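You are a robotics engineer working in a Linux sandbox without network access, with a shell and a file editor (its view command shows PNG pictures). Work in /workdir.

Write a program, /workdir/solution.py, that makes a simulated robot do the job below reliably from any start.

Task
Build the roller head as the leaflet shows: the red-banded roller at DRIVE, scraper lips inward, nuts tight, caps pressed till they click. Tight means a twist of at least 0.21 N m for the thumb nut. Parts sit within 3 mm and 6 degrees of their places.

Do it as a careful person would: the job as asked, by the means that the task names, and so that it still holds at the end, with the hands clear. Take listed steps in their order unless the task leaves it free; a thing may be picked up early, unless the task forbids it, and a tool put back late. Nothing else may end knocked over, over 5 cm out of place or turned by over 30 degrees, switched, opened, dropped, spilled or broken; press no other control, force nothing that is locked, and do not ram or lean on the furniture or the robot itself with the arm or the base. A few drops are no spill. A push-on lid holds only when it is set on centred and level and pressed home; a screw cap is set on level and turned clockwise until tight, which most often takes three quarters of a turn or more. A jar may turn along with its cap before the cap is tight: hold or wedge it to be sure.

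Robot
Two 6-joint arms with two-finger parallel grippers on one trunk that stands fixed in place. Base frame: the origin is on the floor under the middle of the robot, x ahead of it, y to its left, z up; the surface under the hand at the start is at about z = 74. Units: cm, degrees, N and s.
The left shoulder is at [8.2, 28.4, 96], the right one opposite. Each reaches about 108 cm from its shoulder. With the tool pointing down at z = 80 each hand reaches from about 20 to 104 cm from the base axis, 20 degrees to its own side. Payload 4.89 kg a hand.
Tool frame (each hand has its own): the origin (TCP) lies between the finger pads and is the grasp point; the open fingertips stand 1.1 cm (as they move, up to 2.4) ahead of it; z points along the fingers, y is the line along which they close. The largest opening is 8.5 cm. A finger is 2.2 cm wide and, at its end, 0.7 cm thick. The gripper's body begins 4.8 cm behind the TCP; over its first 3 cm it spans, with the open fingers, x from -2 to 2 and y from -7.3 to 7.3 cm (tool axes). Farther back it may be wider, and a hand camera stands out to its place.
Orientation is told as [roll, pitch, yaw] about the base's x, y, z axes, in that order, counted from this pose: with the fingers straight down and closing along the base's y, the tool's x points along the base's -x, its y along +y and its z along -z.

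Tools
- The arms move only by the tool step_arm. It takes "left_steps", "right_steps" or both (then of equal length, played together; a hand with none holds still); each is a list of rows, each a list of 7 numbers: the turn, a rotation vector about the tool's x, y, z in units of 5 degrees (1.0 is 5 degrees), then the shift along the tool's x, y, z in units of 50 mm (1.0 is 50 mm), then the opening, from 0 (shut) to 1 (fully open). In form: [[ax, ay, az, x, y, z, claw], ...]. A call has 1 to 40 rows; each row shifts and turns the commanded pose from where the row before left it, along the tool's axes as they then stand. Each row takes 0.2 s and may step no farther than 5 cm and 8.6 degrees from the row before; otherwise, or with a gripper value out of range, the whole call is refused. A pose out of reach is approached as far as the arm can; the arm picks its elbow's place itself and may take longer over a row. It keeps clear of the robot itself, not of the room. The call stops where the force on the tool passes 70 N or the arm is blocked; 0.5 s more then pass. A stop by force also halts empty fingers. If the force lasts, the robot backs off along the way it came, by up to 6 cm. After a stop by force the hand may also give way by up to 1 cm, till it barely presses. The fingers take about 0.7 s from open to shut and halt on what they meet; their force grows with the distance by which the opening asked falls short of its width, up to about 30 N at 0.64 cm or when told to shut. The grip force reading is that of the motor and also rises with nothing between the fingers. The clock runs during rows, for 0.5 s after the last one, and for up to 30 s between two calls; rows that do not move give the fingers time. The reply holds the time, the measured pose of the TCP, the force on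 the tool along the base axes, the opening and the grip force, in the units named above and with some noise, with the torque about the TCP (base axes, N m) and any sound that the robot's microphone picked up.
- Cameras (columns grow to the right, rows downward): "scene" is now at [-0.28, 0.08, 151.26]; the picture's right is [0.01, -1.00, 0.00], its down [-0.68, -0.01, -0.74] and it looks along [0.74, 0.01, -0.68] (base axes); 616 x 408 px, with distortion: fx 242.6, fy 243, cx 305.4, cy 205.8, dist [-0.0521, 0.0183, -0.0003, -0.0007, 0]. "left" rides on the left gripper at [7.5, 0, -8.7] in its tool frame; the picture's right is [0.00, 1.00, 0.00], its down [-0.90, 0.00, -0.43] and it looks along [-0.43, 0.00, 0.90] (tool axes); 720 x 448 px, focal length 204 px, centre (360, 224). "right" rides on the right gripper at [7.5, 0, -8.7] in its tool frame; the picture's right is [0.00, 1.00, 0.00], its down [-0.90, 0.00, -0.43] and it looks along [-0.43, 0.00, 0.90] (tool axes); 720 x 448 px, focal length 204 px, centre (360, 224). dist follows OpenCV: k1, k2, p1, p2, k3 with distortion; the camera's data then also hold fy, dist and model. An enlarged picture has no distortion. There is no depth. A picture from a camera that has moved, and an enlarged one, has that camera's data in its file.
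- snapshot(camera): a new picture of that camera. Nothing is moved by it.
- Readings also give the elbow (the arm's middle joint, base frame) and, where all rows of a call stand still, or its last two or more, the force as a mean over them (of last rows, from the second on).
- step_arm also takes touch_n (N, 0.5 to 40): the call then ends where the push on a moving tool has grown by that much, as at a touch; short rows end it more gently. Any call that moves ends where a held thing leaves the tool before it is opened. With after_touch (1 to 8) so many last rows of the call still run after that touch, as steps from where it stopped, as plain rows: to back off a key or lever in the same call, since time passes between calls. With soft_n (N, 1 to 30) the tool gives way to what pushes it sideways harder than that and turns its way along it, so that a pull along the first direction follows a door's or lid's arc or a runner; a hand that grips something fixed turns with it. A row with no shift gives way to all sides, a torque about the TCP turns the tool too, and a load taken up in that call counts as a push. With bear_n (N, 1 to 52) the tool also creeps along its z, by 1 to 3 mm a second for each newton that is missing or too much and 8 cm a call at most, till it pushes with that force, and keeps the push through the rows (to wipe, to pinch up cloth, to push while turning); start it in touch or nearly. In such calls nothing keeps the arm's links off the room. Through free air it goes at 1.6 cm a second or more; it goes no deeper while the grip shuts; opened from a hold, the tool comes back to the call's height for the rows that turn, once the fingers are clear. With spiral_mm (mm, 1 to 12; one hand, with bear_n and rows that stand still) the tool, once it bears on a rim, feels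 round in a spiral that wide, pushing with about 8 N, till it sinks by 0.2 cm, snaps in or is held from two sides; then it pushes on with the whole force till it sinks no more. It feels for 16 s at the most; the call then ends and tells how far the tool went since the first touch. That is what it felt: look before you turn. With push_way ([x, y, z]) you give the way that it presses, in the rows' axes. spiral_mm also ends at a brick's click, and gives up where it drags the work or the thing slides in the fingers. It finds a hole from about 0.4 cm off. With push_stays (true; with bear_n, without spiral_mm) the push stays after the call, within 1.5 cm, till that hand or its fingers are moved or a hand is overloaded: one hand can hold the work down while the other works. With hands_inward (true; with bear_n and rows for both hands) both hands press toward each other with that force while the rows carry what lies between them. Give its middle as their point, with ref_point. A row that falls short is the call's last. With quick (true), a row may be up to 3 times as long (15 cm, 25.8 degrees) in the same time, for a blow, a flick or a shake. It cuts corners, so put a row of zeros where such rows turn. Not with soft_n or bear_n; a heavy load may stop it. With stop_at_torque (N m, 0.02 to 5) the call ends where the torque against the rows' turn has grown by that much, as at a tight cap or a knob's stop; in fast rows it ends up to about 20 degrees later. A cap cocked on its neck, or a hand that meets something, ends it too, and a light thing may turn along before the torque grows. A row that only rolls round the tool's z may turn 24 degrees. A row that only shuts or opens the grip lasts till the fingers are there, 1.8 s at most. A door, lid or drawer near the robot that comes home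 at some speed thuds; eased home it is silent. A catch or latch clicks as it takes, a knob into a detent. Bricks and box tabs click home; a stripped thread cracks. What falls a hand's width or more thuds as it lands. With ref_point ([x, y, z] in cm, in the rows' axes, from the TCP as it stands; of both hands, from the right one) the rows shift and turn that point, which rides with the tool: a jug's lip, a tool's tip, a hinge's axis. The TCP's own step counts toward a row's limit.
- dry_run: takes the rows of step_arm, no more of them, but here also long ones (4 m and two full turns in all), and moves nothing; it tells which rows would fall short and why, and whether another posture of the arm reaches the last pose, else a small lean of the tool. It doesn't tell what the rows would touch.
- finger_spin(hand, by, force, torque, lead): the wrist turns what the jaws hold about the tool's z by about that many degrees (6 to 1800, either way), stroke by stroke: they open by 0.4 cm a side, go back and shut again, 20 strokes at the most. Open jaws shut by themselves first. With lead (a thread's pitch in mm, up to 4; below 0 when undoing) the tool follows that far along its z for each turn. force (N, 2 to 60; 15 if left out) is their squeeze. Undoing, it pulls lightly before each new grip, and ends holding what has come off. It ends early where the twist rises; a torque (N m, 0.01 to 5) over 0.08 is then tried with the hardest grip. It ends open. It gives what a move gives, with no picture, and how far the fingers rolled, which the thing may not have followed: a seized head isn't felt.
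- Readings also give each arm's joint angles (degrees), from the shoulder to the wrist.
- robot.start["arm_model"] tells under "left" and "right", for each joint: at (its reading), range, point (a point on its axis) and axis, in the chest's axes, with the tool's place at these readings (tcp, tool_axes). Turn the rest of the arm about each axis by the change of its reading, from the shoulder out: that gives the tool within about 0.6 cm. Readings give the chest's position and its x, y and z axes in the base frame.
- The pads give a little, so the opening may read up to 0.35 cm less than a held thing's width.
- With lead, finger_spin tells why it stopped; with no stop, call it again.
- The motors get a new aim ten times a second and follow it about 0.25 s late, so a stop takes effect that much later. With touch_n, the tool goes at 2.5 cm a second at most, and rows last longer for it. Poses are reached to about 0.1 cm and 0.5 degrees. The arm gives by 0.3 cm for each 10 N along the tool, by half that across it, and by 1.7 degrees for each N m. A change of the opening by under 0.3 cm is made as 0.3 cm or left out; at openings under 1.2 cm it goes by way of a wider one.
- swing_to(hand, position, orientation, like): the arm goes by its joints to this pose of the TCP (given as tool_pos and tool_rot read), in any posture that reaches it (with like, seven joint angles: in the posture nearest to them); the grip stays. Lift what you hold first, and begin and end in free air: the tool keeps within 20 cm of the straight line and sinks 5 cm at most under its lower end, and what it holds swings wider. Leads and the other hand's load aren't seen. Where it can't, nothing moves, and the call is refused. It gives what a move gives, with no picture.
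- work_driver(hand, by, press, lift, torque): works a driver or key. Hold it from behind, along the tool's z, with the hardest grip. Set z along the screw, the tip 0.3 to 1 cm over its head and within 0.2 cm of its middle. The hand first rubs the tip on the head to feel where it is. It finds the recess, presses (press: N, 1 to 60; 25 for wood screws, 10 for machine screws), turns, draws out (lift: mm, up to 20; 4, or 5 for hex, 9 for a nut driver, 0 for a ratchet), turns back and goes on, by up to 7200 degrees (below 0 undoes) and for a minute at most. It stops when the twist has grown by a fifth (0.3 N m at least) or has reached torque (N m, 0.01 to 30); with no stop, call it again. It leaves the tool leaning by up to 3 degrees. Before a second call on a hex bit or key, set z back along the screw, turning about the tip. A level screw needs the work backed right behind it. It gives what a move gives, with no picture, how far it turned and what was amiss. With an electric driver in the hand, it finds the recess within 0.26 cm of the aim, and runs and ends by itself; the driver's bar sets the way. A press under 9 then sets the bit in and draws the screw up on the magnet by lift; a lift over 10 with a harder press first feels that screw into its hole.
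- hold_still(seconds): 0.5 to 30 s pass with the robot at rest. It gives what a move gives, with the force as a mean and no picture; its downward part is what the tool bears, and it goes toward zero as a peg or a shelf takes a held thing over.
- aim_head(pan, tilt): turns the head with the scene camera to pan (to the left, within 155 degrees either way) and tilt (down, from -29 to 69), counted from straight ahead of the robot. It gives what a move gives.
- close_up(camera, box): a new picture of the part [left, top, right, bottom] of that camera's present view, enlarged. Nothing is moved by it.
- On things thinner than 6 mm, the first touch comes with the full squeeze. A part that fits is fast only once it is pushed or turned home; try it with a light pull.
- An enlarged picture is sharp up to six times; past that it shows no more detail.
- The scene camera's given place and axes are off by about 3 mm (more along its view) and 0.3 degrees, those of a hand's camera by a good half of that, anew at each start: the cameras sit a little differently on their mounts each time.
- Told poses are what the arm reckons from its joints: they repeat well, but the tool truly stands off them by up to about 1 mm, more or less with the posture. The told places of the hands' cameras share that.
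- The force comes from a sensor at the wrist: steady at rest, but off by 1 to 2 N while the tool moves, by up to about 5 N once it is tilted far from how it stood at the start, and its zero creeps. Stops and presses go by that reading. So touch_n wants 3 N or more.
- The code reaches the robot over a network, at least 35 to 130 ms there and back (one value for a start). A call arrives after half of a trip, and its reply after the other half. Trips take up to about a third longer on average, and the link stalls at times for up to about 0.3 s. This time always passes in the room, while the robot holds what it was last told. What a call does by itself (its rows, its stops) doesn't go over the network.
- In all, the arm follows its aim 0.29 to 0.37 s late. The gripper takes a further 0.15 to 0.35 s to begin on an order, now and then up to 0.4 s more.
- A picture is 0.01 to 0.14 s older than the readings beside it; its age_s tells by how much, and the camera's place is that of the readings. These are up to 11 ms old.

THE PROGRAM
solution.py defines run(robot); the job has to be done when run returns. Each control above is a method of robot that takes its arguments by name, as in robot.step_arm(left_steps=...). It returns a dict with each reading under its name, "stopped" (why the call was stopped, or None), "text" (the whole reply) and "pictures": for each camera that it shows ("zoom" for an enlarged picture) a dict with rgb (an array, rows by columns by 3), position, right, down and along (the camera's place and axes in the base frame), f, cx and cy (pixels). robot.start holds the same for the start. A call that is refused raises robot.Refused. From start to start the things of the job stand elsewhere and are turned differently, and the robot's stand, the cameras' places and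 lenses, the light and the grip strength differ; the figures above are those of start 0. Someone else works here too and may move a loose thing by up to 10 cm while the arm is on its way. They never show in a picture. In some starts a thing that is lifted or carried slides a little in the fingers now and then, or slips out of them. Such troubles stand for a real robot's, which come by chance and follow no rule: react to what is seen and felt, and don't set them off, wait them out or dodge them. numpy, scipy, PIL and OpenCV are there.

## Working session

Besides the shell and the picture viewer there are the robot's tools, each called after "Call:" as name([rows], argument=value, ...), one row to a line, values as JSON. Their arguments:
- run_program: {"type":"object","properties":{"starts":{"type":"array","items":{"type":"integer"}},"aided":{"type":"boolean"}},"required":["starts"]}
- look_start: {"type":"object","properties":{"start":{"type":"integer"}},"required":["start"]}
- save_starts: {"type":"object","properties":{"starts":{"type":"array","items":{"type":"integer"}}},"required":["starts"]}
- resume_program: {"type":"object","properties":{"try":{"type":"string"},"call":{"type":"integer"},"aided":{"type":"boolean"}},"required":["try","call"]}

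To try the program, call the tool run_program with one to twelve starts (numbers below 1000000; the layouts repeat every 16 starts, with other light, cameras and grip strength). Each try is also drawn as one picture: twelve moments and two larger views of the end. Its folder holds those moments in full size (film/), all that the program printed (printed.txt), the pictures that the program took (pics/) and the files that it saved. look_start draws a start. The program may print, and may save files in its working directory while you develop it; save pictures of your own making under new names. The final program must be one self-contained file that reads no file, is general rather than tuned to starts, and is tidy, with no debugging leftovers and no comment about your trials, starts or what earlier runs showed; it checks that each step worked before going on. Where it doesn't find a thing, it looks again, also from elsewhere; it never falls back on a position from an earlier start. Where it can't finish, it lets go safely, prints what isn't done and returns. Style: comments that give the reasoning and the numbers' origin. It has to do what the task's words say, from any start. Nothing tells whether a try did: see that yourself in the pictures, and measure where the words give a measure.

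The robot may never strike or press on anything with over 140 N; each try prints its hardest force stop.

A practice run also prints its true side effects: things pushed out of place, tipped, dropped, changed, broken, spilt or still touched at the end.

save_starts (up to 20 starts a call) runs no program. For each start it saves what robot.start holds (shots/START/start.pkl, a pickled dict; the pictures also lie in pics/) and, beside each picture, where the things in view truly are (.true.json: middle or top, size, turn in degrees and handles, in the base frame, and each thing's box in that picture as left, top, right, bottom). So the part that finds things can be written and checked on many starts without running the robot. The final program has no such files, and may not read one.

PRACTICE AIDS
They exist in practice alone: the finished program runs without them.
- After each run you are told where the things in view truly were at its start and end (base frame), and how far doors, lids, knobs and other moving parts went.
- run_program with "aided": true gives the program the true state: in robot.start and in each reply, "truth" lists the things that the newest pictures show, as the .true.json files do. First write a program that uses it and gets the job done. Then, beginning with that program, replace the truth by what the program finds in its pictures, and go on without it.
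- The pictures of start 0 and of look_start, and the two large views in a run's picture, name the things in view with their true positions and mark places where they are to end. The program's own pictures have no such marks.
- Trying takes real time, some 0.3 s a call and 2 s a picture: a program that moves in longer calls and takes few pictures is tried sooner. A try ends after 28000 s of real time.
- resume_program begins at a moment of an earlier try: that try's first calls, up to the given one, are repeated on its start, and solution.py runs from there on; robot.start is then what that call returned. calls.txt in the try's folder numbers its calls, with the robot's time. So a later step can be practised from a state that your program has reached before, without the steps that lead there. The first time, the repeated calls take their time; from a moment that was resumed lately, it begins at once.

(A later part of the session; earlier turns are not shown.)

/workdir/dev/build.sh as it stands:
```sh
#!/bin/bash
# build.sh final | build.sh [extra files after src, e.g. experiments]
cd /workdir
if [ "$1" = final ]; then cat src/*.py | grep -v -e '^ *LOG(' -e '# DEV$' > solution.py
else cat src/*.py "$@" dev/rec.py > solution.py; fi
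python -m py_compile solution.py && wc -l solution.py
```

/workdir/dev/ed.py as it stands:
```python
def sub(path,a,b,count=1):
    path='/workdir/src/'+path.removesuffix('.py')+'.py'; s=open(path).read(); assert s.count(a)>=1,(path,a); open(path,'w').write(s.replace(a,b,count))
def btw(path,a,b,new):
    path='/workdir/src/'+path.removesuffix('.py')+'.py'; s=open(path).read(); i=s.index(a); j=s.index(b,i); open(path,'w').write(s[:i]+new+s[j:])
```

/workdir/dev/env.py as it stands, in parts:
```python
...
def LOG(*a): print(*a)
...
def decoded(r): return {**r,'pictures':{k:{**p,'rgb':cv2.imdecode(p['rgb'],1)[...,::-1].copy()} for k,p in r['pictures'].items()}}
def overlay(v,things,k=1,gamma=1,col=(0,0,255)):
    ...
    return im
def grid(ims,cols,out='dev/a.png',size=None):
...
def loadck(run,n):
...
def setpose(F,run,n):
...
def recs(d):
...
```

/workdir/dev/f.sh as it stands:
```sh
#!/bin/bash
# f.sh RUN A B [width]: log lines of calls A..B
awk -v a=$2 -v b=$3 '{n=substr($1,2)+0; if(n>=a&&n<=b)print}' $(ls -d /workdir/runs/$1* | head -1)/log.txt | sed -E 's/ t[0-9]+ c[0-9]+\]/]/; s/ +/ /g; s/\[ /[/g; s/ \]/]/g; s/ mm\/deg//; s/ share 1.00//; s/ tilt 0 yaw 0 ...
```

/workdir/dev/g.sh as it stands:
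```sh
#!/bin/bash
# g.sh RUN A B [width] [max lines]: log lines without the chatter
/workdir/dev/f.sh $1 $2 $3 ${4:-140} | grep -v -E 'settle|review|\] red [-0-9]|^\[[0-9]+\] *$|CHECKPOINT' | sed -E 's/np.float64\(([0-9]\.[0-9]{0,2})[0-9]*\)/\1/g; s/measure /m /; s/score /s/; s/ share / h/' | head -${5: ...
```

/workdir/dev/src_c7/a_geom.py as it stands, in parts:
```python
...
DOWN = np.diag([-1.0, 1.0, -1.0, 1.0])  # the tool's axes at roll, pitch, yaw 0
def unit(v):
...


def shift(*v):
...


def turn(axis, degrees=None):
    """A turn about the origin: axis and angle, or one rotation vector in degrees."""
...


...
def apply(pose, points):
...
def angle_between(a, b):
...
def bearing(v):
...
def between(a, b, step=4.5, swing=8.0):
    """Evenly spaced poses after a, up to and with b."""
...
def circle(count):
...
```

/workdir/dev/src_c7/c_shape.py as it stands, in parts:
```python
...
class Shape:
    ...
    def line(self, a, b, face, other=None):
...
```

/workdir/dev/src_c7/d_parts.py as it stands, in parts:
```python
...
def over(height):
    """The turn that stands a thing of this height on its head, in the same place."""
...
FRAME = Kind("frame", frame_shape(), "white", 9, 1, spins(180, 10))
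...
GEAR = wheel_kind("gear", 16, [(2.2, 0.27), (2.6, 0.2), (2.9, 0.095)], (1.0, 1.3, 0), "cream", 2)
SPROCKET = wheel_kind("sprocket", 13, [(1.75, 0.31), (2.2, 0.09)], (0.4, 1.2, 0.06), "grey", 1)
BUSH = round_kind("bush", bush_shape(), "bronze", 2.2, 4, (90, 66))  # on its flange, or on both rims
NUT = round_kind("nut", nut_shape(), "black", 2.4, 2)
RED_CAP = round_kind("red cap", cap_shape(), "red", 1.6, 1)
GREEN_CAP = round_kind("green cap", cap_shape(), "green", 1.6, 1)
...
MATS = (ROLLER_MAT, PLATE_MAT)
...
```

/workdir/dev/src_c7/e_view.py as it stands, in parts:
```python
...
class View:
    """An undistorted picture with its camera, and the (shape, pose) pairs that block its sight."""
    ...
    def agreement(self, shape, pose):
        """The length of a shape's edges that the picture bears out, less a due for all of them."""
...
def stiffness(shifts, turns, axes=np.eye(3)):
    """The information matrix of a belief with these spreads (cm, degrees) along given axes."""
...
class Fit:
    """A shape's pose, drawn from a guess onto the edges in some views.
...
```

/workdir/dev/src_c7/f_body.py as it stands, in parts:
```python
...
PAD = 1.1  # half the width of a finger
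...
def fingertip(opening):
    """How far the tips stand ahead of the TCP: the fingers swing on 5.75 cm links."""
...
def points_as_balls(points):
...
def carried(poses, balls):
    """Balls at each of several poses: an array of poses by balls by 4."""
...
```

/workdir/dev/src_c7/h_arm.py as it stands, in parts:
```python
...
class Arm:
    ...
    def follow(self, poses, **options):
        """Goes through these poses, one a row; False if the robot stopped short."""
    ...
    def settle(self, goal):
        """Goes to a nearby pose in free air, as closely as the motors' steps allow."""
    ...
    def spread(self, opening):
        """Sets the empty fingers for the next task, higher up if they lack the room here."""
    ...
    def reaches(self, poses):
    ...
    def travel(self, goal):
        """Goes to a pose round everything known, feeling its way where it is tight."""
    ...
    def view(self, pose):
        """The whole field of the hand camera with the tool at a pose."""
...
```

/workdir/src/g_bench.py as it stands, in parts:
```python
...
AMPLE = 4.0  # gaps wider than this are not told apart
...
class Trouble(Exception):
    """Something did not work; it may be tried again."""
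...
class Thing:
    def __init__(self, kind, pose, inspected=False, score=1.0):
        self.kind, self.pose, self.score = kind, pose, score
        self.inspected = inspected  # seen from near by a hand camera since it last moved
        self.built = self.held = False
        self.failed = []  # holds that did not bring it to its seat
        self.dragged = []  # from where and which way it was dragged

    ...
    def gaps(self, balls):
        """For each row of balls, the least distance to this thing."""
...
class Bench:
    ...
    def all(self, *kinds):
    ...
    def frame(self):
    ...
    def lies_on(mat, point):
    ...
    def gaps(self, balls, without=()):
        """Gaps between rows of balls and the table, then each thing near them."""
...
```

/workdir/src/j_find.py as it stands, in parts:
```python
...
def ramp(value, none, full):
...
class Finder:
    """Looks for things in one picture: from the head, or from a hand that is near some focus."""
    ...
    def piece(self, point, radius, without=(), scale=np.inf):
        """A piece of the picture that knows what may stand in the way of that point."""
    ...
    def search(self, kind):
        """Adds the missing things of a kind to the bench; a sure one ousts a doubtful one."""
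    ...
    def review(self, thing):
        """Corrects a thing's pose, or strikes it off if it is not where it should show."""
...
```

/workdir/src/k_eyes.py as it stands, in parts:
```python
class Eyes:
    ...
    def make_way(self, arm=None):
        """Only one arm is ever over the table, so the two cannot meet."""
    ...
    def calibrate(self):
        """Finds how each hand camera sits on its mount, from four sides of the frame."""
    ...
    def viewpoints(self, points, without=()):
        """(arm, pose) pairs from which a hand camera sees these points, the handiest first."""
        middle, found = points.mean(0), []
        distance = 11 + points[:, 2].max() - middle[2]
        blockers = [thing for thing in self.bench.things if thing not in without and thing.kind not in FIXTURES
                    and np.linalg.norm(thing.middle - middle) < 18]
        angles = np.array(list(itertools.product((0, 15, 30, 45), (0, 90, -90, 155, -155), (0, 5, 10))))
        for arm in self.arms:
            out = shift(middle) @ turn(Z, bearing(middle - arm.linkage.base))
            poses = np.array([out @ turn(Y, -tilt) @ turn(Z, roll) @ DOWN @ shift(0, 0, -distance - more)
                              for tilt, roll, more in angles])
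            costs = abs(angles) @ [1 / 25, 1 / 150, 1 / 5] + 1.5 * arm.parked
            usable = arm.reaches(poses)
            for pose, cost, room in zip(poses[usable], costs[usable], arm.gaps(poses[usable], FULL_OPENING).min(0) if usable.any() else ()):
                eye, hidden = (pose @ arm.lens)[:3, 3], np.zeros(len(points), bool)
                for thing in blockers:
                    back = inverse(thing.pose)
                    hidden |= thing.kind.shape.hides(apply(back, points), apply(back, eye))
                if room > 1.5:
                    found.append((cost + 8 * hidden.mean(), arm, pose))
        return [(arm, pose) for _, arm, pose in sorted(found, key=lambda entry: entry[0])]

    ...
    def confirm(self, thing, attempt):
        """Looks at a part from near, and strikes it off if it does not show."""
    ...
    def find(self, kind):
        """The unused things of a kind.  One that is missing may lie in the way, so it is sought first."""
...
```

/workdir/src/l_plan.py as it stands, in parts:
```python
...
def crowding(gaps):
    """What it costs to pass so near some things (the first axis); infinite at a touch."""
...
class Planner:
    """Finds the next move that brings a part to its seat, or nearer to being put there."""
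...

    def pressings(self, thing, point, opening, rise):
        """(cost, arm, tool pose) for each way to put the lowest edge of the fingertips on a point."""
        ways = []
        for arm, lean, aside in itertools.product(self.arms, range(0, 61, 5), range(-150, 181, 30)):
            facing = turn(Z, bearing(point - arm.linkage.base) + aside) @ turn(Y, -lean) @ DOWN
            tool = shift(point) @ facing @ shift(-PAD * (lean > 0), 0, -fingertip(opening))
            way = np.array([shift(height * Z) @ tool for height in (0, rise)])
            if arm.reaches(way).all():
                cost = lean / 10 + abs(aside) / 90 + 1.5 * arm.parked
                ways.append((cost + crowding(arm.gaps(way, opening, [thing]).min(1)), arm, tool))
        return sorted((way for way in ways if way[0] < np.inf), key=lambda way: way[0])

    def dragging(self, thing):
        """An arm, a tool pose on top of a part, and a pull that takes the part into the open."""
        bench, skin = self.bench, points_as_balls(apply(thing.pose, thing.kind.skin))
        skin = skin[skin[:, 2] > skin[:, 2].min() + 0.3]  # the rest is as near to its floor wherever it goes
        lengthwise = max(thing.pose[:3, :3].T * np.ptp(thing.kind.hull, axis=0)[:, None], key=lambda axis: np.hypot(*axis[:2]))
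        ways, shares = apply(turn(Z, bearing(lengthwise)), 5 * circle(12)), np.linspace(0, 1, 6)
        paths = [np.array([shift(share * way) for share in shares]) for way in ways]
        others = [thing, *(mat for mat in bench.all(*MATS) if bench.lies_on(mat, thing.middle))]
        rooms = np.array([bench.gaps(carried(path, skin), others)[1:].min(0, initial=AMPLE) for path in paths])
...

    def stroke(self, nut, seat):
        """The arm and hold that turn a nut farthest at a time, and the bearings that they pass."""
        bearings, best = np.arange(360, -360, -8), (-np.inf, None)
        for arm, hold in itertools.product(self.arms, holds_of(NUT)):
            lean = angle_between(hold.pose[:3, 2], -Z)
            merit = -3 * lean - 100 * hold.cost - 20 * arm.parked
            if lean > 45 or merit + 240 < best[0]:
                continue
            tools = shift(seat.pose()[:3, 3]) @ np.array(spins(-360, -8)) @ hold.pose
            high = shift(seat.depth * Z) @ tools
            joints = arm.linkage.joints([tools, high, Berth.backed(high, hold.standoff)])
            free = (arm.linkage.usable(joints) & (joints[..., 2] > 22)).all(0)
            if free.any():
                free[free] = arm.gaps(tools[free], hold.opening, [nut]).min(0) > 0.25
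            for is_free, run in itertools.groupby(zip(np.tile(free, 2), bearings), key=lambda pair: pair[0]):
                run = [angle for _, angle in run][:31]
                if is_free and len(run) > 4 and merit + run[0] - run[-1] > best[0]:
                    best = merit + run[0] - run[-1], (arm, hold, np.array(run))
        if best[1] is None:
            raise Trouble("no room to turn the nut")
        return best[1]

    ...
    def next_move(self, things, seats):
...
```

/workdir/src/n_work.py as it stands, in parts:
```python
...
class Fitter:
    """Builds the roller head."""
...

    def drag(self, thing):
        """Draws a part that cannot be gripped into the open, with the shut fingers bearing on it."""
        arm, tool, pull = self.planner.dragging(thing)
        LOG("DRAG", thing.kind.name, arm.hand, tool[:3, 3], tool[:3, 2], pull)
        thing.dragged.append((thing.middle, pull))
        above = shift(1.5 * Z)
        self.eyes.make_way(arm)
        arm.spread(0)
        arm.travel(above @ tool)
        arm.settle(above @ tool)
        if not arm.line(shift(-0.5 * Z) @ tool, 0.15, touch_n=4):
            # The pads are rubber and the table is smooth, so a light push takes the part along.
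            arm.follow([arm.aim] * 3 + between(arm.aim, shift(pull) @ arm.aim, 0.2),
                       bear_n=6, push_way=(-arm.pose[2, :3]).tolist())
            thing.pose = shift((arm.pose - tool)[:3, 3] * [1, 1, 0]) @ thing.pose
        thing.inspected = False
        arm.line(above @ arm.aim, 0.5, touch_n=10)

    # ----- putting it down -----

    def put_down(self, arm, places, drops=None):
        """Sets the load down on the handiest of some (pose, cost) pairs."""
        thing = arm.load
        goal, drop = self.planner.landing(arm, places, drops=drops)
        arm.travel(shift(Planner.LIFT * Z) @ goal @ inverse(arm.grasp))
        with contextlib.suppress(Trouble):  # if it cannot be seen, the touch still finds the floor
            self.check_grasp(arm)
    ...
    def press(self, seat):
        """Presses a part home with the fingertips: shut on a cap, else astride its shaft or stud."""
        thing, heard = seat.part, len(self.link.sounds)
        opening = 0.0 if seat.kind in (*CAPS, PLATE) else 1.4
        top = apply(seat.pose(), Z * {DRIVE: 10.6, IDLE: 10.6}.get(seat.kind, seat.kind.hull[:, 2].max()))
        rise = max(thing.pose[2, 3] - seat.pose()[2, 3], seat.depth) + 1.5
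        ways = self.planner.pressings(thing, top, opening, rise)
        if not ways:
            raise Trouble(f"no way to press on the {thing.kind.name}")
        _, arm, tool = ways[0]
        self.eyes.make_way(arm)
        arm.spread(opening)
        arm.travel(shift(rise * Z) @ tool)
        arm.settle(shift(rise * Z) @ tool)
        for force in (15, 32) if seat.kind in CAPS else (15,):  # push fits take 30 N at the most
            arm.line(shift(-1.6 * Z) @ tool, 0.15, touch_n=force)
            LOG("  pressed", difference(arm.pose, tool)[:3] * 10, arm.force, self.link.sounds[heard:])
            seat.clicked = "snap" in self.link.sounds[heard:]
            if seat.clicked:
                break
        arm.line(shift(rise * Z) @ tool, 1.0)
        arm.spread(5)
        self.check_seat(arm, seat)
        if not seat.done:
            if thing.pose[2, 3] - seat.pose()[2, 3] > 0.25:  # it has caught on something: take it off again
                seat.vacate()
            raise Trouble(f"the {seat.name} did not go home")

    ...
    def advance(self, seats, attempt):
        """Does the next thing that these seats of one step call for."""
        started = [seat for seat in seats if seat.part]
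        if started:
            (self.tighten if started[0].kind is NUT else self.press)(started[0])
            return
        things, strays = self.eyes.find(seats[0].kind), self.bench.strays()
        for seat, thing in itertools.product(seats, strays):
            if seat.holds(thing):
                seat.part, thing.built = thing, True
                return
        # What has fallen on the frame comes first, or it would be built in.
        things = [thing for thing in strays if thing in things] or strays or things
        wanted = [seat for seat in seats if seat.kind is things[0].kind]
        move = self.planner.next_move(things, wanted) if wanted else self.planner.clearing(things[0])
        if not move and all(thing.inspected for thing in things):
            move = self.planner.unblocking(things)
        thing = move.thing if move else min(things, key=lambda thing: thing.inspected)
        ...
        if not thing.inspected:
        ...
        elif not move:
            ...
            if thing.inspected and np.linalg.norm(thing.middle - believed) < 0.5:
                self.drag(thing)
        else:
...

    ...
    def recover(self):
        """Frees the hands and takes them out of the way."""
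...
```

```bash
cd /workdir; export OPENBLAS_NUM_THREADS=1; grep -n -A14 "def RESUMED" dev/rec.py; cat > dev/x.py <<'E'
exec(open('dev/env.py').read())
def viewat(F,run,n):
    for name,kw,r,k in recs(run):
        if k>n: break
        if 't' in r: F.link.reply=r
        if k==n:
            arm=[a for a in F.arms if a.hand==kw['camera']][0]; p=decoded(r)['pictures']['zoom']; whole=arm.view(arm.pose)
            return View(p['rgb'],whole.pose,p['f'],(p['cx']-.5,p['cy']-.5),whole.blockers)
for n in (1254,1258,1264):
    F=loadck('023_start102',1230); v=viewat(F,'023_start102',n)
    Finder(v,F.bench,F.bench.frame.middle).search(GREEN_CAP)
    print(n,[(t.middle,t.inspected) for t in F.bench.all(GREEN_CAP)])
    if F.bench.all(GREEN_CAP):
        for a in F.arms: a.aim=a.pose
        m=F.planner.next_move(F.bench.all(GREEN_CAP),F.steps[-1]); print(m and (m.arm.hand,m.cost,m.seat))
F=loadck('023_start103',449); v=viewat(F,'023_start103',451); t=[t for t in F.bench.all(BUSH) if not t.built][0]; t.inspected=False
Finder(v,F.bench,t.middle).review(t)
E
python dev/x.py | cut -c1-250
```

```text
33:def RESUMED():
34-    """The fitter of the checkpoint whose readings match robot.start, or None."""
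35-    if _rec.start['t'] == 0: return None
36-    run, n = open('/workdir/dev/resume.txt').read().split()
37-    fitter, _rec.start = _U(open(_gl.glob(f'/workdir/runs/{run}*/ck/{n}.pkl')[0], 'rb')).load()
38-    _rec.n = int(n); LOG('resumed', run, n, fitter.link.reply['t'], _rec._r.start['t'], [gap(tool_pose(_rec._r.start, a.hand), a.pose) for a in fitter.arms])
39-    return fitter
40-_main = run
41-def run(robot):
42-    global _log, _rec
43-    np.set_printoptions(precision=2, suppress=True, linewidth=200)
44-    _log = open('log.txt', 'w'); _rec = _Rec(robot)
45-    try: _main(_rec)
46-    except Exception:
47-        LOG(_tb.format_exc()); print('CRASH', _tb.format_exc()[-300:])
    green cap [ 90.53 -14.46  88.18] tilt 112 yaw 20 score 0.48 share 0.47 colour 0.93 worth 1.0 green cap [ 90.53 -14.46  88.19] tilt 112 yaw 19 score 0.42 share 0.46 colour 0.93 worth 1.0 green cap [ 90.53 -14.45  88.19] tilt 112 yaw 19 score 0.43 
1254 [(array([ 90.53, -14.45,  88.19]), np.False_)]
None
    green cap [ 91.01 -14.16  87.83] tilt 0 yaw -0 score 0.58 share 0.90 colour 0.98 worth 3.1 green cap [ 91.01 -14.16  87.83] tilt 0 yaw -0 score 0.58 share 0.90 colour 0.98 worth 3.1 green cap [ 91.01 -14.16  87.83] tilt 0 yaw -0 score 0.58 share 
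1258 [(array([ 91.01, -14.16,  87.83]), np.False_)]
None
    green cap [ 91.17 -14.22  87.71] tilt 3 yaw 0 score 0.65 share 0.91 colour 0.95 worth 4.1 green cap [ 91.17 -14.22  87.71] tilt 3 yaw 0 score 0.65 share 0.91 colour 0.95 worth 4.1 green cap [ 91.17 -14.22  87.71] tilt 3 yaw 0 score 0.65 share 0.9
1264 [(array([ 91.17, -14.22,  87.71]), True)]
None
    review bush [88.53 -0.88 74.97] tilt 0 yaw 0 score 0.66 share 1.00 colour 0.82 worth 7.5 moved [0.05 0.13 0.24]
```

```bash
cd /workdir; export OPENBLAS_NUM_THREADS=1; cat >> dev/env.py <<'E'
def viewat(F,run,n):
    for name,kw,r,k in recs(run):
        if k>n: break
        if 't' in r: F.link.reply=r
        if k==n:
            arm=[a for a in F.arms if a.hand==kw['camera']][0]; p=decoded(r)['pictures']['zoom']; whole=arm.view(arm.pose)
            return View(p['rgb'],whole.pose,p['f'],(p['cx']-.5,p['cy']-.5),whole.blockers)
E
cat > dev/x.py <<'E'
exec(open('dev/env.py').read())
ims=[]
for n in (448,451,434):
    F=loadck('023_start103',449); v=viewat(F,'023_start103',n); t=[t for t in F.bench.all(BUSH) if not t.built][0]
    if n==434: t.pose=shift(.3,.3,0)@t.pose
    f=Finder(v,F.bench,t.middle); piece=f.piece(t.middle,2.5,[t])
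    for pose in (t.pose,t.pose@over(1.8)):
        fit=Fit(BUSH.shape,pose,[piece],.15,stiffness([1.5,1.5,.06],[.3,.3,8])); print(n,fit.score,piece.agreement(BUSH.shape,fit.pose),fit.pose[:3,3])
        ims.append(overlay(piece,[(BUSH.shape,fit.pose)],5))
grid(ims,6,size=(260,260))
E
python dev/x.py | cut -c1-250; cat src/e_view.py | sed -n 60,188p
```

```text
448 0.6906581129775445 10.59305183808109 [88.49 -1.01 75.82]
448 0.3458215576938772 -0.18053093172415507 [88.57 -1.   74.06]
451 0.639547964304555 7.46759685894177 [88.51 -0.98 75.81]
451 0.649824594063273 7.615499764027594 [88.53 -0.88 73.89]
434 0.6348168847206341 6.845746710786266 [88.89 -0.72 75.79]
434 0.5908699002215557 6.0929191561642195 [88.92 -0.81 73.91]
        return free

    def slopes(self, level):
        """Colour gradients of the picture halved so many times, in units of the weakest edge
        that counts: well over the grain, and about 2 % of the local brightness per pixel."""
        if level not in self._slopes:
            image = self.rgb.astype(np.float32)
            for _ in range(level):
                image = cv2.pyrDown(image)
            image = cv2.GaussianBlur(image, (0, 0), 0.7)
            pair = [cv2.Scharr(image, cv2.CV_32F, *order, scale=1 / 32)
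                    for order in ((1, 0), (0, 1))]
            grain = np.quantile(np.linalg.norm(pair[0][::3, ::3], axis=-1), 0.4)
            weakest = 1.0 + 2.5 * grain + 0.015 * cv2.blur(image.mean(-1), (9, 9))
            self._slopes[level] = [slope / weakest[..., None] for slope in pair]
        return self._slopes[level]

    def edges_across(self, pixels, normals, level, reach):
        """Offsets (pixels) and weights (0 to 1) of the edges that cross each normal."""
        steps = np.arange(-reach - 1, reach + 2)
        spots = pixels[:, None] / 2 ** level + steps[:, None] * normals[:, None]
        gx, gy = (sample(slope, spots) for slope in self.slopes(level))
        nx, ny = normals[:, 0, None, None], normals[:, 1, None, None]
        across = np.linalg.norm(gx * nx + gy * ny, axis=-1)
        along = np.linalg.norm(gy * nx - gx * ny, axis=-1)[:, 1:-1]
        before, peak, after = across[:, :-2], across[:, 1:-1], across[:, 2:]
        fine = 0.5 * (before - after) / np.minimum(before + after - 2 * peak, -1e-6)
        power = np.maximum(peak ** 2 - 4 * along ** 2, 0)  # within 27 degrees of the model's edge
        weights = np.where((peak > before) & (peak >= after), power / (power + 1), 0)
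        return (steps[1:-1] + np.clip(fine, -0.5, 0.5)) * 2 ** level, weights

    def outline(self, shape, pose, limit):
        """At most limit edge points of a shape that show here, with their pixels and normals."""
        points, tangents = shape.seen_from(apply(inverse(pose), self.eye))
        points, tangents = apply(pose, points), tangents @ pose[:3, :3].T
        whole = len(points)
        if whole > limit:
            keep = np.linspace(0, whole - 1, limit).astype(int)
            points, tangents = points[keep], tangents[keep]
        pixels = self.project(points)
        ahead = self.project(points + 0.01 * tangents) - pixels
        keep = self.shows(points)
        share = keep.mean() if whole else 0.0
        keep &= np.linalg.norm(ahead, axis=1) > 0.002 * self.scale(pose[:3, 3])  # not end-on
        return points[keep], pixels[keep], unit(ahead[keep]) @ [[0, 1], [-1, 0]], share

    def agreement(self, shape, pose):
        """The length of a shape's edges that the picture bears out, less a due for all of them."""
        _, pixels, normals, _ = self.outline(shape, pose, 3000)
        if not len(pixels):
            return 0.0
        offsets, weights = self.edges_across(pixels, normals, 0, 3)
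        return ((weights * np.exp(-0.5 * offsets ** 2)).max(1) - 0.35).sum() * shape.spacing

    def rates(self, points, normals, pivot):
        """Pixels along each normal per cm of shift and per degree of turn about the pivot."""
        axes = self.pose[:3, :3]
        local = (points - self.eye) @ axes
        moved = np.c_[normals, -(normals * local[:, :2]).sum(1) / local[:, 2]] @ axes.T
        moved *= self.focal / local[:, 2:]
        return np.c_[moved, np.radians(np.cross(points - pivot, moved))]


def stiffness(shifts, turns, axes=np.eye(3)):
    """The information matrix of a belief with these spreads (cm, degrees) along given axes."""
    basis = np.kron(np.eye(2), axes)
    spreads = np.r_[np.broadcast_to(shifts, 3), np.broadcast_to(turns, 3)]
    return basis @ np.diag(1 / spreads ** 2) @ basis.T


def nudged(pose, change):
    return placed(turn(change[3:]) @ pose, pose[:3, 3] + change[:3])


def difference(pose, reference):
    return np.r_[pose[:3, 3] - reference[:3, 3], turn_vector(pose @ inverse(reference))]


class Fit:
    """A shape's pose, drawn from a guess onto the edges in some views.

    Every edge sample is shared softly among the picture edges near it, and the pull narrows
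    from about slack (cm) to one pixel.  score is the share of samples that end on an edge,
    share the part of the outline that could be seen, and information what the pictures tell.
    """

    def __init__(self, shape, guess, views, slack, belief, limit=500):
        self.pose, self.score, self.share = guess, 0.0, 0.0
        self.information = np.zeros((6, 6))
        scales = [view.scale(guess[:3, 3]) for view in views]
        while True:
            spreads = [max(1.0, slack * scale) for scale in scales]
            if not self._settle(shape, views, spreads, guess, belief, limit):
                self.score = 0.0
                return
            if max(spreads) <= 1.0:
                return
            slack *= 0.55

    def _settle(self, shape, views, spreads, guess, belief, limit):
        blocks, shares = [], []
        for view, spread in zip(views, spreads):
            points, pixels, normals, share = view.outline(shape, self.pose, limit)
            shares.append(share)
            if len(points) > 12:
                level = int(np.clip(np.log2(spread / 1.5), 0, 3))
                blocks.append((view.rates(points, normals, self.pose[:3, 3]),
                               *view.edges_across(pixels, normals, level,
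                                                  int(3 * spread / 2 ** level) + 1), spread))
        self.share = max(shares)
        if not blocks:
            return False
        change, offset = np.zeros(6), difference(self.pose, guess)
        for _ in range(5):
            self.information, pull, hits = np.zeros((6, 6)), np.zeros(6), []
            for rates, offsets, weights, spread in blocks:
                near = weights * np.exp(-0.5 * ((offsets - (rates @ change)[:, None]) / spread) ** 2)
                total = near.sum(1)
                target = (near * offsets).sum(1) / np.maximum(total, 1e-9)
                # Neighbouring samples err together: a view counts as 60 of them at most.
                trust = total / (total + 0.15) * min(1, 60 / len(total)) / (0.7 * spread) ** 2
                self.information += (rates.T * trust) @ rates
                pull += (rates.T * trust) @ target
                hits.append(near.max(1))
            change = np.linalg.solve(self.information + belief, pull - belief @ offset)
        self.pose, self.score = nudged(self.pose, change), np.concatenate(hits).mean()
        return True
```

View /workdir/dev/a.png

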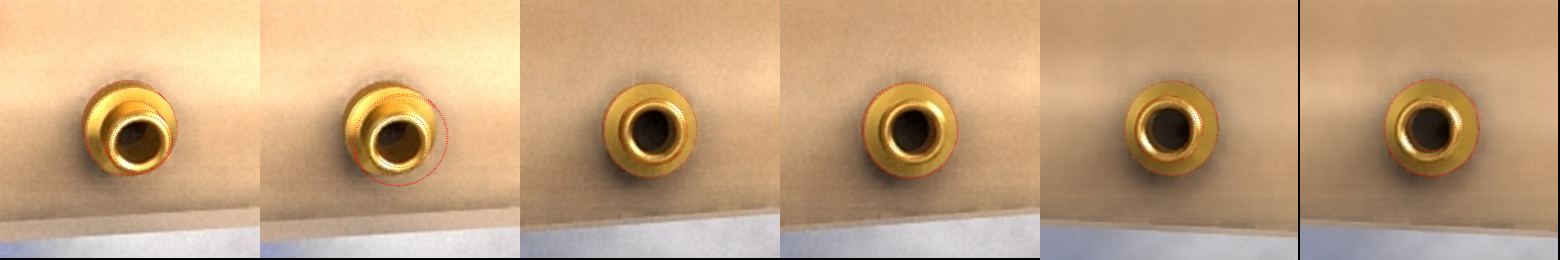

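```bash
cd /workdir; export OPENBLAS_NUM_THREADS=1; python - <<'E'
exec(open('dev/ed.py').read())
sub('k_eyes','''                if room > 1.5:
                    found.append((cost + 8 * hidden.mean(), arm, pose))''','''                # From straight above, a round part looks the same either way up.
                cost += 8 * hidden.mean() + 2 * ramp(angle_between(eye - middle, Z), 15, 5)
                if room > 1.5:
                    found.append((cost, arm, pose))''')
s=open('dev/rec.py').read()
s=s.replace("    _rec.n = int(n);","    for t in fitter.bench.things: t.__dict__.setdefault('dragged', [])\n    _rec.n = int(n);")
open('dev/rec.py','w').write(s)
E
dev/build.sh; echo "023_start103 421" > dev/resume.txt
```

```text
2807 solution.py
```

Call:
resume_program(try="runs/023_start103", call=421, aided=true)

```text
start 103: the program ran to its end; ended at 2507 s after 503 calls; force stops 0; side effects: none; picture: runs/024_start103/film.png
truly, at the start (base frame, cm): roller head frame middle [81.7, -3.8, 81.3], turned -89.0 degrees; bronze bush middle [64.2, 13.2, 74.9], turned 39.0 degrees; bronze bush middle [96.0, 3.4, 74.9], turned 83.0 degrees; bronze bush middle [66.4, 35.9, 74.9], turned -36.0 degrees; bronze bush middle [65.3, 24.1, 74.9], turned 87.0 degrees; idle roller middle [106.9, 39.3, 76.5], turned -58.0 degrees; roller scraper middle [86.3, 34.7, 79.6], turned 83.0 degrees; nylon gear middle [69.7, 0.9, 74.7], turned 116.0 degrees; drive roller middle [101.7, 30.1, 76.5], turned 20.0 degrees; roller scraper middle [78.7, 27.7, 79.6], turned -143.0 degrees; nylon gear middle [79.1, -37.7, 75.5], turned -88.0 degrees; bearing plate middle [89.1, -36.9, 76.3], turned -88.0 degrees; chain sprocket middle [71.1, -51.3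, 75.3], turned -26.0 degrees; thumb nut middle [68.5, -10.1, 74.8], turned -179.0 degrees; green shaft cap middle [62.0, -31.1, 74.7], turned 75.0 degrees; thumb nut middle [70.5, -34.7, 75.6], turned -88.0 degrees
truly, at the end (base frame, cm): roller head frame middle [81.7, -3.8, 81.3], turned -89.0 degrees; bronze bush middle [81.6, -1.2, 76.1], turned 41.0 degrees; bronze bush middle [81.6, -1.2, 87.1], turned -156.0 degrees; bronze bush middle [88.4, -0.9, 74.9], turned 55.0 degrees; idle roller middle [81.6, -1.3, 82.9], turned -30.0 degrees; roller scraper middle [81.8, -11.0, 81.0], turned 89.0 degrees; nylon gear middle [69.7, 0.9, 74.7], turned 116.0 degrees; drive roller middle [81.7, -6.5, 83.6], turned -134.0 degrees; roller scraper middle [81.6, 3.3, 81.0], turned -89.0 degrees; nylon gear middle [79.1, -37.7, 75.5], turned -88.0 degrees; bearing plate middle [81.6, -3.8, 86.7], turned 91.0 degrees; chain sprocket middle [71.1, -51.3, 75.3], turned -26.0 degrees; thumb nut middle [68.5, -10.1, 74.8], turned -179.0 degrees; green shaft cap middle [62.0, -31.1, 74.7], turned 75.0 degrees; thumb nut middle [70.5, -34.7, 75.6], turned -88.0 degrees; red shaft cap middle [64.4, -49.1, 74.7], turned -175.0 degrees
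Trouble: no way to get at the bush.
Not done: bush at the DRIVE end, nut at the DRIVE end, nut at the IDLE end, gear at the IDLE end, gear at the DRIVE end, sprocket at the DRIVE end, red cap at the DRIVE end, green cap at the IDLE end.
```

```bash
cd /workdir; export OPENBLAS_NUM_THREADS=1; dev/g.sh 024_start103 421 470 200 30;  H=95 python dev/t.py 024_start103 421 940 bush | grep TRUE | cut -c1-100 | tail -5; python - <<'E'
exec(open('dev/env.py').read())
for name,kw,r,n in recs('024_start103'):
    if 434<=n<=446 and 't' in r:
        print(n,name,{k:(len(v) if k.endswith('steps') else v) for k,v in kw.items()},np.array(r['left_tool_pos']),np.array(r['left_contact_force']),r['left_opening'],r['stopped'])
E
```

```text
[421] resumed 023_start103 421 795.0 795.0 [(0.02, np.float64(2.7097513516685935e-17)), (0.02, np.float64(1.135711192455367e-15))]
[431] frame frame [81.62 -3.87 75.39] tilt 0 yaw -89 s0.71 colour 0.66 worth 163.5 [-0.06 -0.01 -0.06]
[431] sprocket [79.19 -37.58 75.74] tilt 180 yaw 91 s0.37 h0.85 colour 0.34 worth 0.6
[433] bush [88.88 -0.68 74.69] tilt 180 yaw -0 s0.63 h0.78 colour 0.85 worth 6.6
[435] DRAG bush left [89.52 0.24 78.26] [0.04 -0.71 -0.71] [4.33 2.5 0.]
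[445] PLAN bush left None 11.2 lean 40
[448] bush [88.37 -0.84 74.7] tilt 180 yaw 0 s0.66 colour 0.85 worth 8.3 bush [88.37 -0.84 74.7] tilt 180 yaw 0 score 0.66 h1.00 colour 0.85 worth 8.2 bush [81.54 -1.22 87.46] tilt 3 yaw -0 
[452] TROUBLE no way to get at the bush 
[462] frame frame [81.62 -3.86 75.39] tilt 0 yaw -89 s0.71 colour 0.67 worth 163.7 [-0.06 -0.01 -0.06]
[462] sprocket [79.18 -37.58 75.74] tilt 180 yaw 91 s0.38 h0.85 colour 0.34 worth 0.5
[464] m frame s0.67 [0.01 -0.07 0.43 0.01 -0.03 0.23]
422 TRUE [81.6, -1.2, 76.1] tilt 0 yaw 41
422 TRUE [81.7, -6.4, 76.1] tilt 0 yaw 137
422 TRUE [81.6, -1.2, 87.1] tilt 0 yaw -156
422 TRUE [88.8, -0.7, 74.9] tilt 180 yaw 55
443 TRUE [88.4, -0.9, 74.9] tilt 180 yaw 55
434 step_arm {'right_steps': 7} [ 41.71  55.77 104.06] [-1.1  0.6  0.2] 3.67 None
436 step_arm {'right_steps': 24} [ 41.71  55.77 104.06] [-0.6  0.8  0.8] 3.67 None
437 step_arm {'left_steps': 1} [ 41.71  55.77 104.06] [-0.2  0.9  0.4] 0.0 None
438 step_arm {'left_steps': 26} [93.75  4.6  79.75] [ 1.8 -0.6  3.3] 0.0 None
439 step_arm {'left_steps': 4, 'touch_n': 12} [89.51  0.29 79.77] [ 1.2 -1.1  2.2] 0.0 None
440 step_arm {'left_steps': 4} [89.51  0.3  79.77] [ 1.  -0.9  2.1] 0.0 None
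441 step_arm {'left_steps': 4} [89.52  0.3  79.76] [ 0.8 -0.5  2.2] 0.0 None
442 step_arm {'left_steps': 14, 'touch_n': 4} [89.54  0.33 78.23] [ 1.8 -1.1  3.3] 0.0 stopped in row 14 (left hand): the force on the tool changed by as much as was asked; the commanded pose now lies on the row's line, as far along as the tool got
443 step_arm {'left_steps': 28, 'bear_n': 6, 'push_way': [0.7071067811865476, -0.0024682632864632126, 0.7071024732500577]} [93.91  2.79 76.73] [ 1.3 -1.1  1.9] 0.0 None
444 step_arm {'left_steps': 3, 'touch_n': 10} [93.88  2.8  78.18] [ 0.7 -1.3  1.7] 0.0 None
445 step_arm {'left_steps': 1} [93.88  2.79 78.17] [ 0.6 -1.4  1.5] 0.0 None
446 step_arm {'left_steps': 1} [93.88  2.79 78.17] [ 0.4 -1.4  1.6] 8.53 None
```

```bash
cd /workdir; export OPENBLAS_NUM_THREADS=1; python - <<'E'
exec(open('dev/ed.py').read())
btw('l_plan','    def dragging(self, thing):','    def stroke(self, nut, seat):','''    def outlets(self, thing):
        """(merit, way) for each level direction in which a part can slide 5 cm, the best first."""
        bench, skin = self.bench, points_as_balls(apply(thing.pose, thing.kind.skin))
        skin = skin[skin[:, 2] > skin[:, 2].min() + 0.3]  # the rest is as near to its floor wherever it goes
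        others = [thing, *(mat for mat in bench.all(*MATS) if bench.lies_on(mat, thing.middle))]
        sides = thing.pose[:3, :3].T * np.ptp(thing.kind.hull, axis=0)[:, None]
        lengthwise = max(sides, key=lambda side: np.hypot(*side[:2]))
        outlets = []
        for way in apply(turn(Z, bearing(lengthwise)), circle(12)):
            path = np.array([shift(far * way) for far in range(6)])
            rooms = bench.gaps(carried(path, skin), others)[1:].min(0, initial=AMPLE)
            merit = rooms.mean() + rooms[-1] / 2 - 0.5 * way @ unit(thing.middle * [1, 1, 0])
            for place, tried in thing.slid:  # what has left it where it was is not done again
                merit -= 3 * ramp(way @ tried, 0.5, 1) * (np.linalg.norm(place - thing.middle) < 1.5)
            if rooms.min() >= min(0, rooms[0] - 0.1) and bench.inside(thing.middle + 5 * way) > thing.kind.radius + 2:
                outlets.append((merit, way))
        return sorted(outlets, key=lambda outlet: -outlet[0])

    def sliding(self, thing):
        """How shut fingers slide a part into the open: arm, tool pose, direction, and run-up.

        They push it from behind, or else they bear on its top and need no run-up.
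        """
        hull, radius, options = thing.hull(), thing.kind.radius, []
        height = np.ptp(hull[:, 2])
        tops = []
        for spot in thing.middle + np.r_[[0 * Z], 0.5 * radius * circle(6)]:
            column = spot + np.arange(radius, -radius, -0.05)[:, None] * Z
            inside = thing.gaps(points_as_balls(column)[:, None]) < 0
            if inside.any():
                tops += [(cost / 10 + 1 + 0.3 * np.linalg.norm(spot - thing.middle), arm, tool, 0.0)
                         for cost, arm, tool in self.pressings(column[inside.argmax()], 0.0, 1.5, [thing])[:4]]
        for merit, way in self.outlets(thing):
            behind = thing.middle + way * (((hull - thing.middle) @ way).min() - 2 * PAD)
            behind[2] = hull[:, 2].min() + 0.3
            # A round part slips off fingers that do not face the way they go.
            pushes = [(cost / 10 + 2 * abs(tool[:3, 1] @ way), arm, tool, 2 * PAD)
                      for cost, arm, tool in self.pressings(behind, 0.0, height + 1.5)]
            for cost, arm, tool, run_up in sorted(tops + pushes, key=lambda option: option[0]):
                path = np.array([shift(far * way) @ tool for far in np.linspace(0, 5 + run_up, 8)])
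                if arm.reaches(path).all() and arm.gaps(path, 0.0, [thing]).min() > 0.07:
                    options.append((merit - cost, (arm, tool, way, run_up)))
                    break
        if not options:
            raise Trouble(f"no way to get at the {thing.kind.name}")
        return max(options, key=lambda option: option[0])[1]

''')
sub('l_plan','def pressings(self, thing, point, opening, rise):','def pressings(self, point, opening, rise, without=()):')
sub('l_plan','crowding(arm.gaps(way, opening, [thing]).min(1))','crowding(arm.gaps(way, opening, without).min(1))')
sub('n_work','self.planner.pressings(thing, top, opening, rise)','self.planner.pressings(top, opening, rise, [thing])')
btw('n_work','    def drag(self, thing):','    # ----- putting it down -----','''    def slide(self, thing):
        """Slides a part that cannot be gripped into the open."""
        arm, tool, way, run_up = self.planner.sliding(thing)
        LOG("DRAG", thing.kind.name, arm.hand, tool[:3, 3], tool[:3, 2], way, run_up)
        thing.slid.append((thing.middle, way))
        above = shift((1.5 + np.ptp(thing.hull()[:, 2]) * (run_up > 0)) * Z)
        self.eyes.make_way(arm)
        arm.spread(0)
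        arm.travel(above @ tool)
        arm.settle(above @ tool)
        arm.line(tool, 0.2, touch_n=4)
        path = [arm.aim] * 3 + between(arm.aim, shift((5 + run_up) * way) @ arm.aim, 0.2)
        if run_up:
            arm.follow(path, touch_n=8)
        else:  # the pads are rubber and the table is smooth, so a light push takes the part along
            arm.follow(path, bear_n=6, push_way=(-tool[2, :3]).tolist())
        moved = max((arm.pose - tool)[:3, 3] @ way - run_up, 0)
        thing.pose, thing.inspected = shift(moved * way) @ thing.pose, False
        arm.line(shift(1.5 * Z - 0.5 * way) @ arm.aim, 0.5, touch_n=10)

''')
sub('n_work','self.drag(thing)','self.slide(thing)')
sub('g_bench','self.dragged = []  # from where and which way it was dragged','self.slid = []  # from where and which way it was to be slid')
E
sed -i "s/setdefault('dragged'/setdefault('slid'/" dev/env.py dev/rec.py; grep -n "dragg" src/*.py dev/dry.py
cat > dev/x.py <<'E'
exec(open('dev/env.py').read())
for run,n,kind in (('023_start103',449,BUSH),('023_start103',503,BUSH),('023_start108',941,SPROCKET),('023_start107',408,BUSH),('023_start102',1230,GREEN_CAP)):
    F=loadck(run,n); setpose(F,run,n)
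    if kind is GREEN_CAP: F.bench.things.append(Thing(kind,shift(91.0,-14.2,87.15),True))
    for t in F.bench.all(kind):
        if t.built: continue
        t0=time.time()
        try: a,tool,way,r=F.planner.sliding(t); print(run,n,t.middle,a.hand,tool[:3,3],tool[:3,2],tool[:3,1],way,r,round(time.time()-t0,1))
        except Trouble as e: print(run,n,e,round(time.time()-t0,1),[(round(m,1),w) for m,w in F.planner.outlets(t)])
E
python dev/x.py
```

```text
023_start103 449 no way to get at the bush 5.2 [(np.float64(4.5), array([1., 0., 0.])), (np.float64(4.5), array([0.86, 0.5 , 0.  ])), (np.float64(4.5), array([ 0.87, -0.5 ,  0.  ])), (np.float64(3.9), array([0.5 , 0.87, 0.  ])), (np.float64(3.8), array([ 0.5 , -0.86,  0.  ])), (np.float64(1.6), array([-0.,  1.,  0.])), (np.float64(1.5), array([ 0., -1.,  0.]))]
023_start103 503 no way to get at the bush 5.3 [(np.float64(4.3), array([1., 0., 0.])), (np.float64(4.2), array([0.86, 0.5 , 0.  ])), (np.float64(4.2), array([ 0.87, -0.5 ,  0.  ])), (np.float64(3.4), array([0.5 , 0.87, 0.  ])), (np.float64(3.2), array([ 0.5 , -0.86,  0.  ])), (np.float64(1.2), array([-0.,  1.,  0.])), (np.float64(1.1), array([ 0., -1.,  0.]))]
023_start108 941 [87.03  2.41 75.45] right [87.03  2.38 78.61] [ 0.01  0.42 -0.91] [-1.    0.02  0.  ] [ 0.64 -0.77  0.  ] 0.0 6.3
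023_start107 408 [90.44  6.73 75.07] left [90.5   6.29 79.06] [ 0.03 -0.26 -0.97] [0.99 0.13 0.  ] [-0.3   0.95  0.  ] 0.0 4.5
023_start102 1230 [ 91.   -14.2   87.81] right [ 91.28 -15.04  91.03] [ 0.03 -0.08 -1.  ] [0.95 0.31 0.  ] [-0.87 -0.5   0.  ] 0.0 2.9
```

```bash
cd /workdir; export OPENBLAS_NUM_THREADS=1; cat > dev/x.py <<'E'
exec(open('dev/env.py').read())
run,n='023_start103',449
F=loadck(run,n); setpose(F,run,n); t=[t for t in F.bench.all(BUSH) if not t.built][0]
for point in (t.middle+[0,0,1.1], t.middle+[0,3.5,-.4], t.middle+[0,-3.5,-.4]):
  for arm in F.arms:
    print(arm.hand,point)
    for lean in (0,15,30,45,60):
        row=[]
        for aside in range(-150,181,30):
            facing = turn(Z, bearing(point - arm.linkage.base) + aside) @ turn(Y, -lean) @ DOWN
            tool = shift(point) @ facing @ shift(-PAD * (lean > 0), 0, -fingertip(0))
            row.append('  -- ' if not arm.reaches(tool) else '%5.1f'%arm.gaps([tool],0.,[t])[1:].min())
        print(lean,*row)
E
python dev/x.py; sed -n 1,78p src/b_kin.py | grep -n -A16 "def usable"
```

```text
left [88.48 -1.01 75.83]
0   --    --    --    --    --    --    --    --    --    --    --    -- 
15   --    --    --   -1.8  -1.8  -2.3  -2.4  -2.5   --    --    --    -- 
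30   --    --    --   -0.4  -3.0  -3.3  -4.2  -3.6   --    --    --    -- 
45   --    --    --   -0.7  -3.8  -4.9  -4.9  -4.9   --    --    --    -- 
60   --    --    --   -1.9  -2.5  -2.5  -3.7  -4.1   --    --    --    -- 
right [88.48 -1.01 75.83]
0   --    --    --    --    --    --    --    --    --    --    --    -- 
15   --    --    --   -2.3  -2.2  -2.3  -2.3  -2.0   --    --    --    -- 
30   --    --    --   -3.3  -4.1  -3.3  -3.1  -1.1   --    --    --    -- 
45   --    --    --   -4.9  -4.9  -4.9  -4.9  -2.5   --    --    --    -- 
60   --    --    --   -2.9  -3.3  -4.0  -4.7  -2.1   --    --    --    -- 
left [88.48  2.49 74.33]
0  -2.0  -2.0  -0.9  -0.3  -1.1  -2.1  -2.8  -2.8  -2.2  -0.3  -1.4   -- 
15   --    --    0.0  -0.6  -1.7  -2.5  -2.7  -2.3  -2.7   --    --    -- 
30   --    --    --   -0.7  -2.8  -4.8  -4.8  -4.8   --    --    --    -- 
45   --    --    --    0.4  -1.6  -3.3  -3.4  -5.6   --    --    --    -- 
60   --    --    --   -2.6  -2.6  -2.5  -2.9  -3.5   --    --    --    -- 
right [88.48  2.49 74.33]
0   --    --    --    --    --    --    --    --    --    --    --    -- 
15   --    --    --   -2.4  -2.7  -2.5  -3.8  -0.7   --    --    --    -- 
30   --    --    --   -4.8  -4.8  -4.8  -3.6  -2.1   --    --    --    -- 
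45   --    --    --   -2.8  -3.4  -5.6  -4.7  -1.7   --    --    --    -- 
60   --    --    --   -2.2  -3.0  -3.7  -6.0  -1.2   --    --    --    -- 
left [88.48 -4.51 74.33]
0   --    --    --    --    --    --    --    --    --    --    --    -- 
15   --    --    --   -1.3  -2.1  -2.5  -2.8  -2.5   --    --    --    -- 
30   --    --    --   -2.0  -3.5  -4.8  -4.8  -4.8   --    --    --    -- 
45   --    --    --   -1.2  -4.7  -5.5  -4.2  -4.4   --    --    --    -- 
60   --    --    --   -0.3  -4.4  -3.6  -3.6  -3.6   --    --    --    -- 
right [88.48 -4.51 74.33]
0  -1.6  -1.0  -1.9  -2.8  -2.8  -2.8  -2.8  -1.0  -1.8  -2.0  -2.0   -- 
15   --    --   -1.9  -2.4  -2.8  -2.6  -2.2  -2.0  -1.1   --    --    -- 
30   --    --   -2.9  -4.8  -4.8  -4.8  -4.0  -2.3   0.8   --    --    -- 
45   --    --    --   -5.0  -3.9  -4.8  -4.5  -1.2   --    --    --    -- 
60   --    --    --   -3.6  -3.6  -3.2  -3.6  -1.2   --    --    --    -- 
73:    def usable(self, joints):
74-        """Inside the limits, and clear of the stretched elbow and the aligned wrist."""
75-        inside = ((joints > self.limits[:, 0] + 4) & (joints < self.limits[:, 1] - 4)).all(-1)
76-        return inside & (joints[..., 2] > 14) & (abs(joints[..., 4] - 90) < 68)
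77-
78-
```

```bash
cd /workdir; export OPENBLAS_NUM_THREADS=1; python - <<'E'
exec(open('dev/ed.py').read())
btw('l_plan','            for cost, arm, tool, run_up in sorted(tops + pushes','        if not options:','''            for cost, arm, tool, run_up in sorted(tops + pushes, key=lambda option: option[0])[:12]:
                path = np.array([shift(far * way) @ tool for far in np.arange(0, 5.1 + run_up, 0.5)])
                free = arm.reaches(path) & (arm.gaps(path, 0.0, [thing]).min(0) > 0.07)
                far = 0.5 * (np.append(free, False).argmin() - 1)
                if far > run_up + 1:
                    options.append((merit - cost + (far - run_up) / 2, (arm, tool, far * way, run_up)))
''')
sub('l_plan','arm, tool pose, direction, and run-up.','arm, tool pose, its stroke, and run-up.')
sub('n_work','''        arm, tool, way, run_up = self.planner.sliding(thing)
        LOG("DRAG", thing.kind.name, arm.hand, tool[:3, 3], tool[:3, 2], way, run_up)
''','''        arm, tool, stroke, run_up = self.planner.sliding(thing)
        LOG("DRAG", thing.kind.name, arm.hand, tool[:3, 3], tool[:3, 2], stroke, run_up)
        way = unit(stroke)
''')
sub('n_work','shift((5 + run_up) * way) @ arm.aim','shift(stroke) @ arm.aim')
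E
cat > dev/x.py <<'E'
exec(open('dev/env.py').read())
for run,n,kind in (('023_start103',449,BUSH),('023_start103',503,BUSH),('023_start108',941,SPROCKET),('023_start107',408,BUSH),('023_start102',1230,GREEN_CAP)):
    F=loadck(run,n); setpose(F,run,n)
    if kind is GREEN_CAP: F.bench.things.append(Thing(kind,shift(91.0,-14.2,87.15),True))
    for t in F.bench.all(kind):
        if t.built: continue
        t0=time.time()
        try: a,tool,way,r=F.planner.sliding(t); print(run,n,t.middle,a.hand,tool[:3,3],tool[:3,2],tool[:3,1],way,r,round(time.time()-t0,1))
        except Trouble as e: print(run,n,e,round(time.time()-t0,1))
E
python dev/x.py; dev/build.sh
```

```text
023_start103 449 no way to get at the bush 5.2
023_start103 503 no way to get at the bush 5.4
023_start108 941 [87.03  2.41 75.45] right [87.03  2.38 78.61] [ 0.01  0.42 -0.91] [-1.    0.02  0.  ] [ 3.18 -3.86  0.  ] 0.0 6.5
023_start107 408 [90.44  6.73 75.07] left [90.5   6.29 79.06] [ 0.03 -0.26 -0.97] [0.99 0.13 0.  ] [-1.49  4.77  0.  ] 0.0 4.6
023_start102 1230 [ 91.   -14.2   87.81] right [ 91.28 -15.04  91.03] [ 0.03 -0.08 -1.  ] [0.95 0.31 0.  ] [-4.33 -2.5   0.  ] 0.0 3.2
2827 solution.py
```

```bash
cd /workdir; cat > dev/exp.py <<'E'

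def _build(self):
    self.eyes.find(FRAME); self.eyes.calibrate()
    press0 = Planner.pressings
    for i, kind in enumerate((BUSH, GEAR, NUT, RED_CAP, SPROCKET, GREEN_CAP)):
        try:
            thing = self.eyes.find(kind)[0]
            self.eyes.confirm(thing, 0); a = thing.middle
            top = (i + int(self.link.robot.start['right_tool_pos'][0])) % 2
            Planner.pressings = (lambda s, p, o, r, w=(): press0(s, p, o, r, w) if bool(w) == bool(top) else [])
            self.slide(thing); b = thing.middle
            self.eyes.confirm(thing, 0)
            if thing not in self.bench.things: thing = self.eyes.find(kind)[-1]
            print(kind.name, 'top' if top else 'push', 'meant', (b - a).round(1), 'got', (thing.middle - a).round(1), round(thing.tilt))
        except Trouble as e:
            print(kind.name, e); self.recover()
Fitter.build = _build
E
dev/build.sh dev/exp.py
```

```text
2844 solution.py
```

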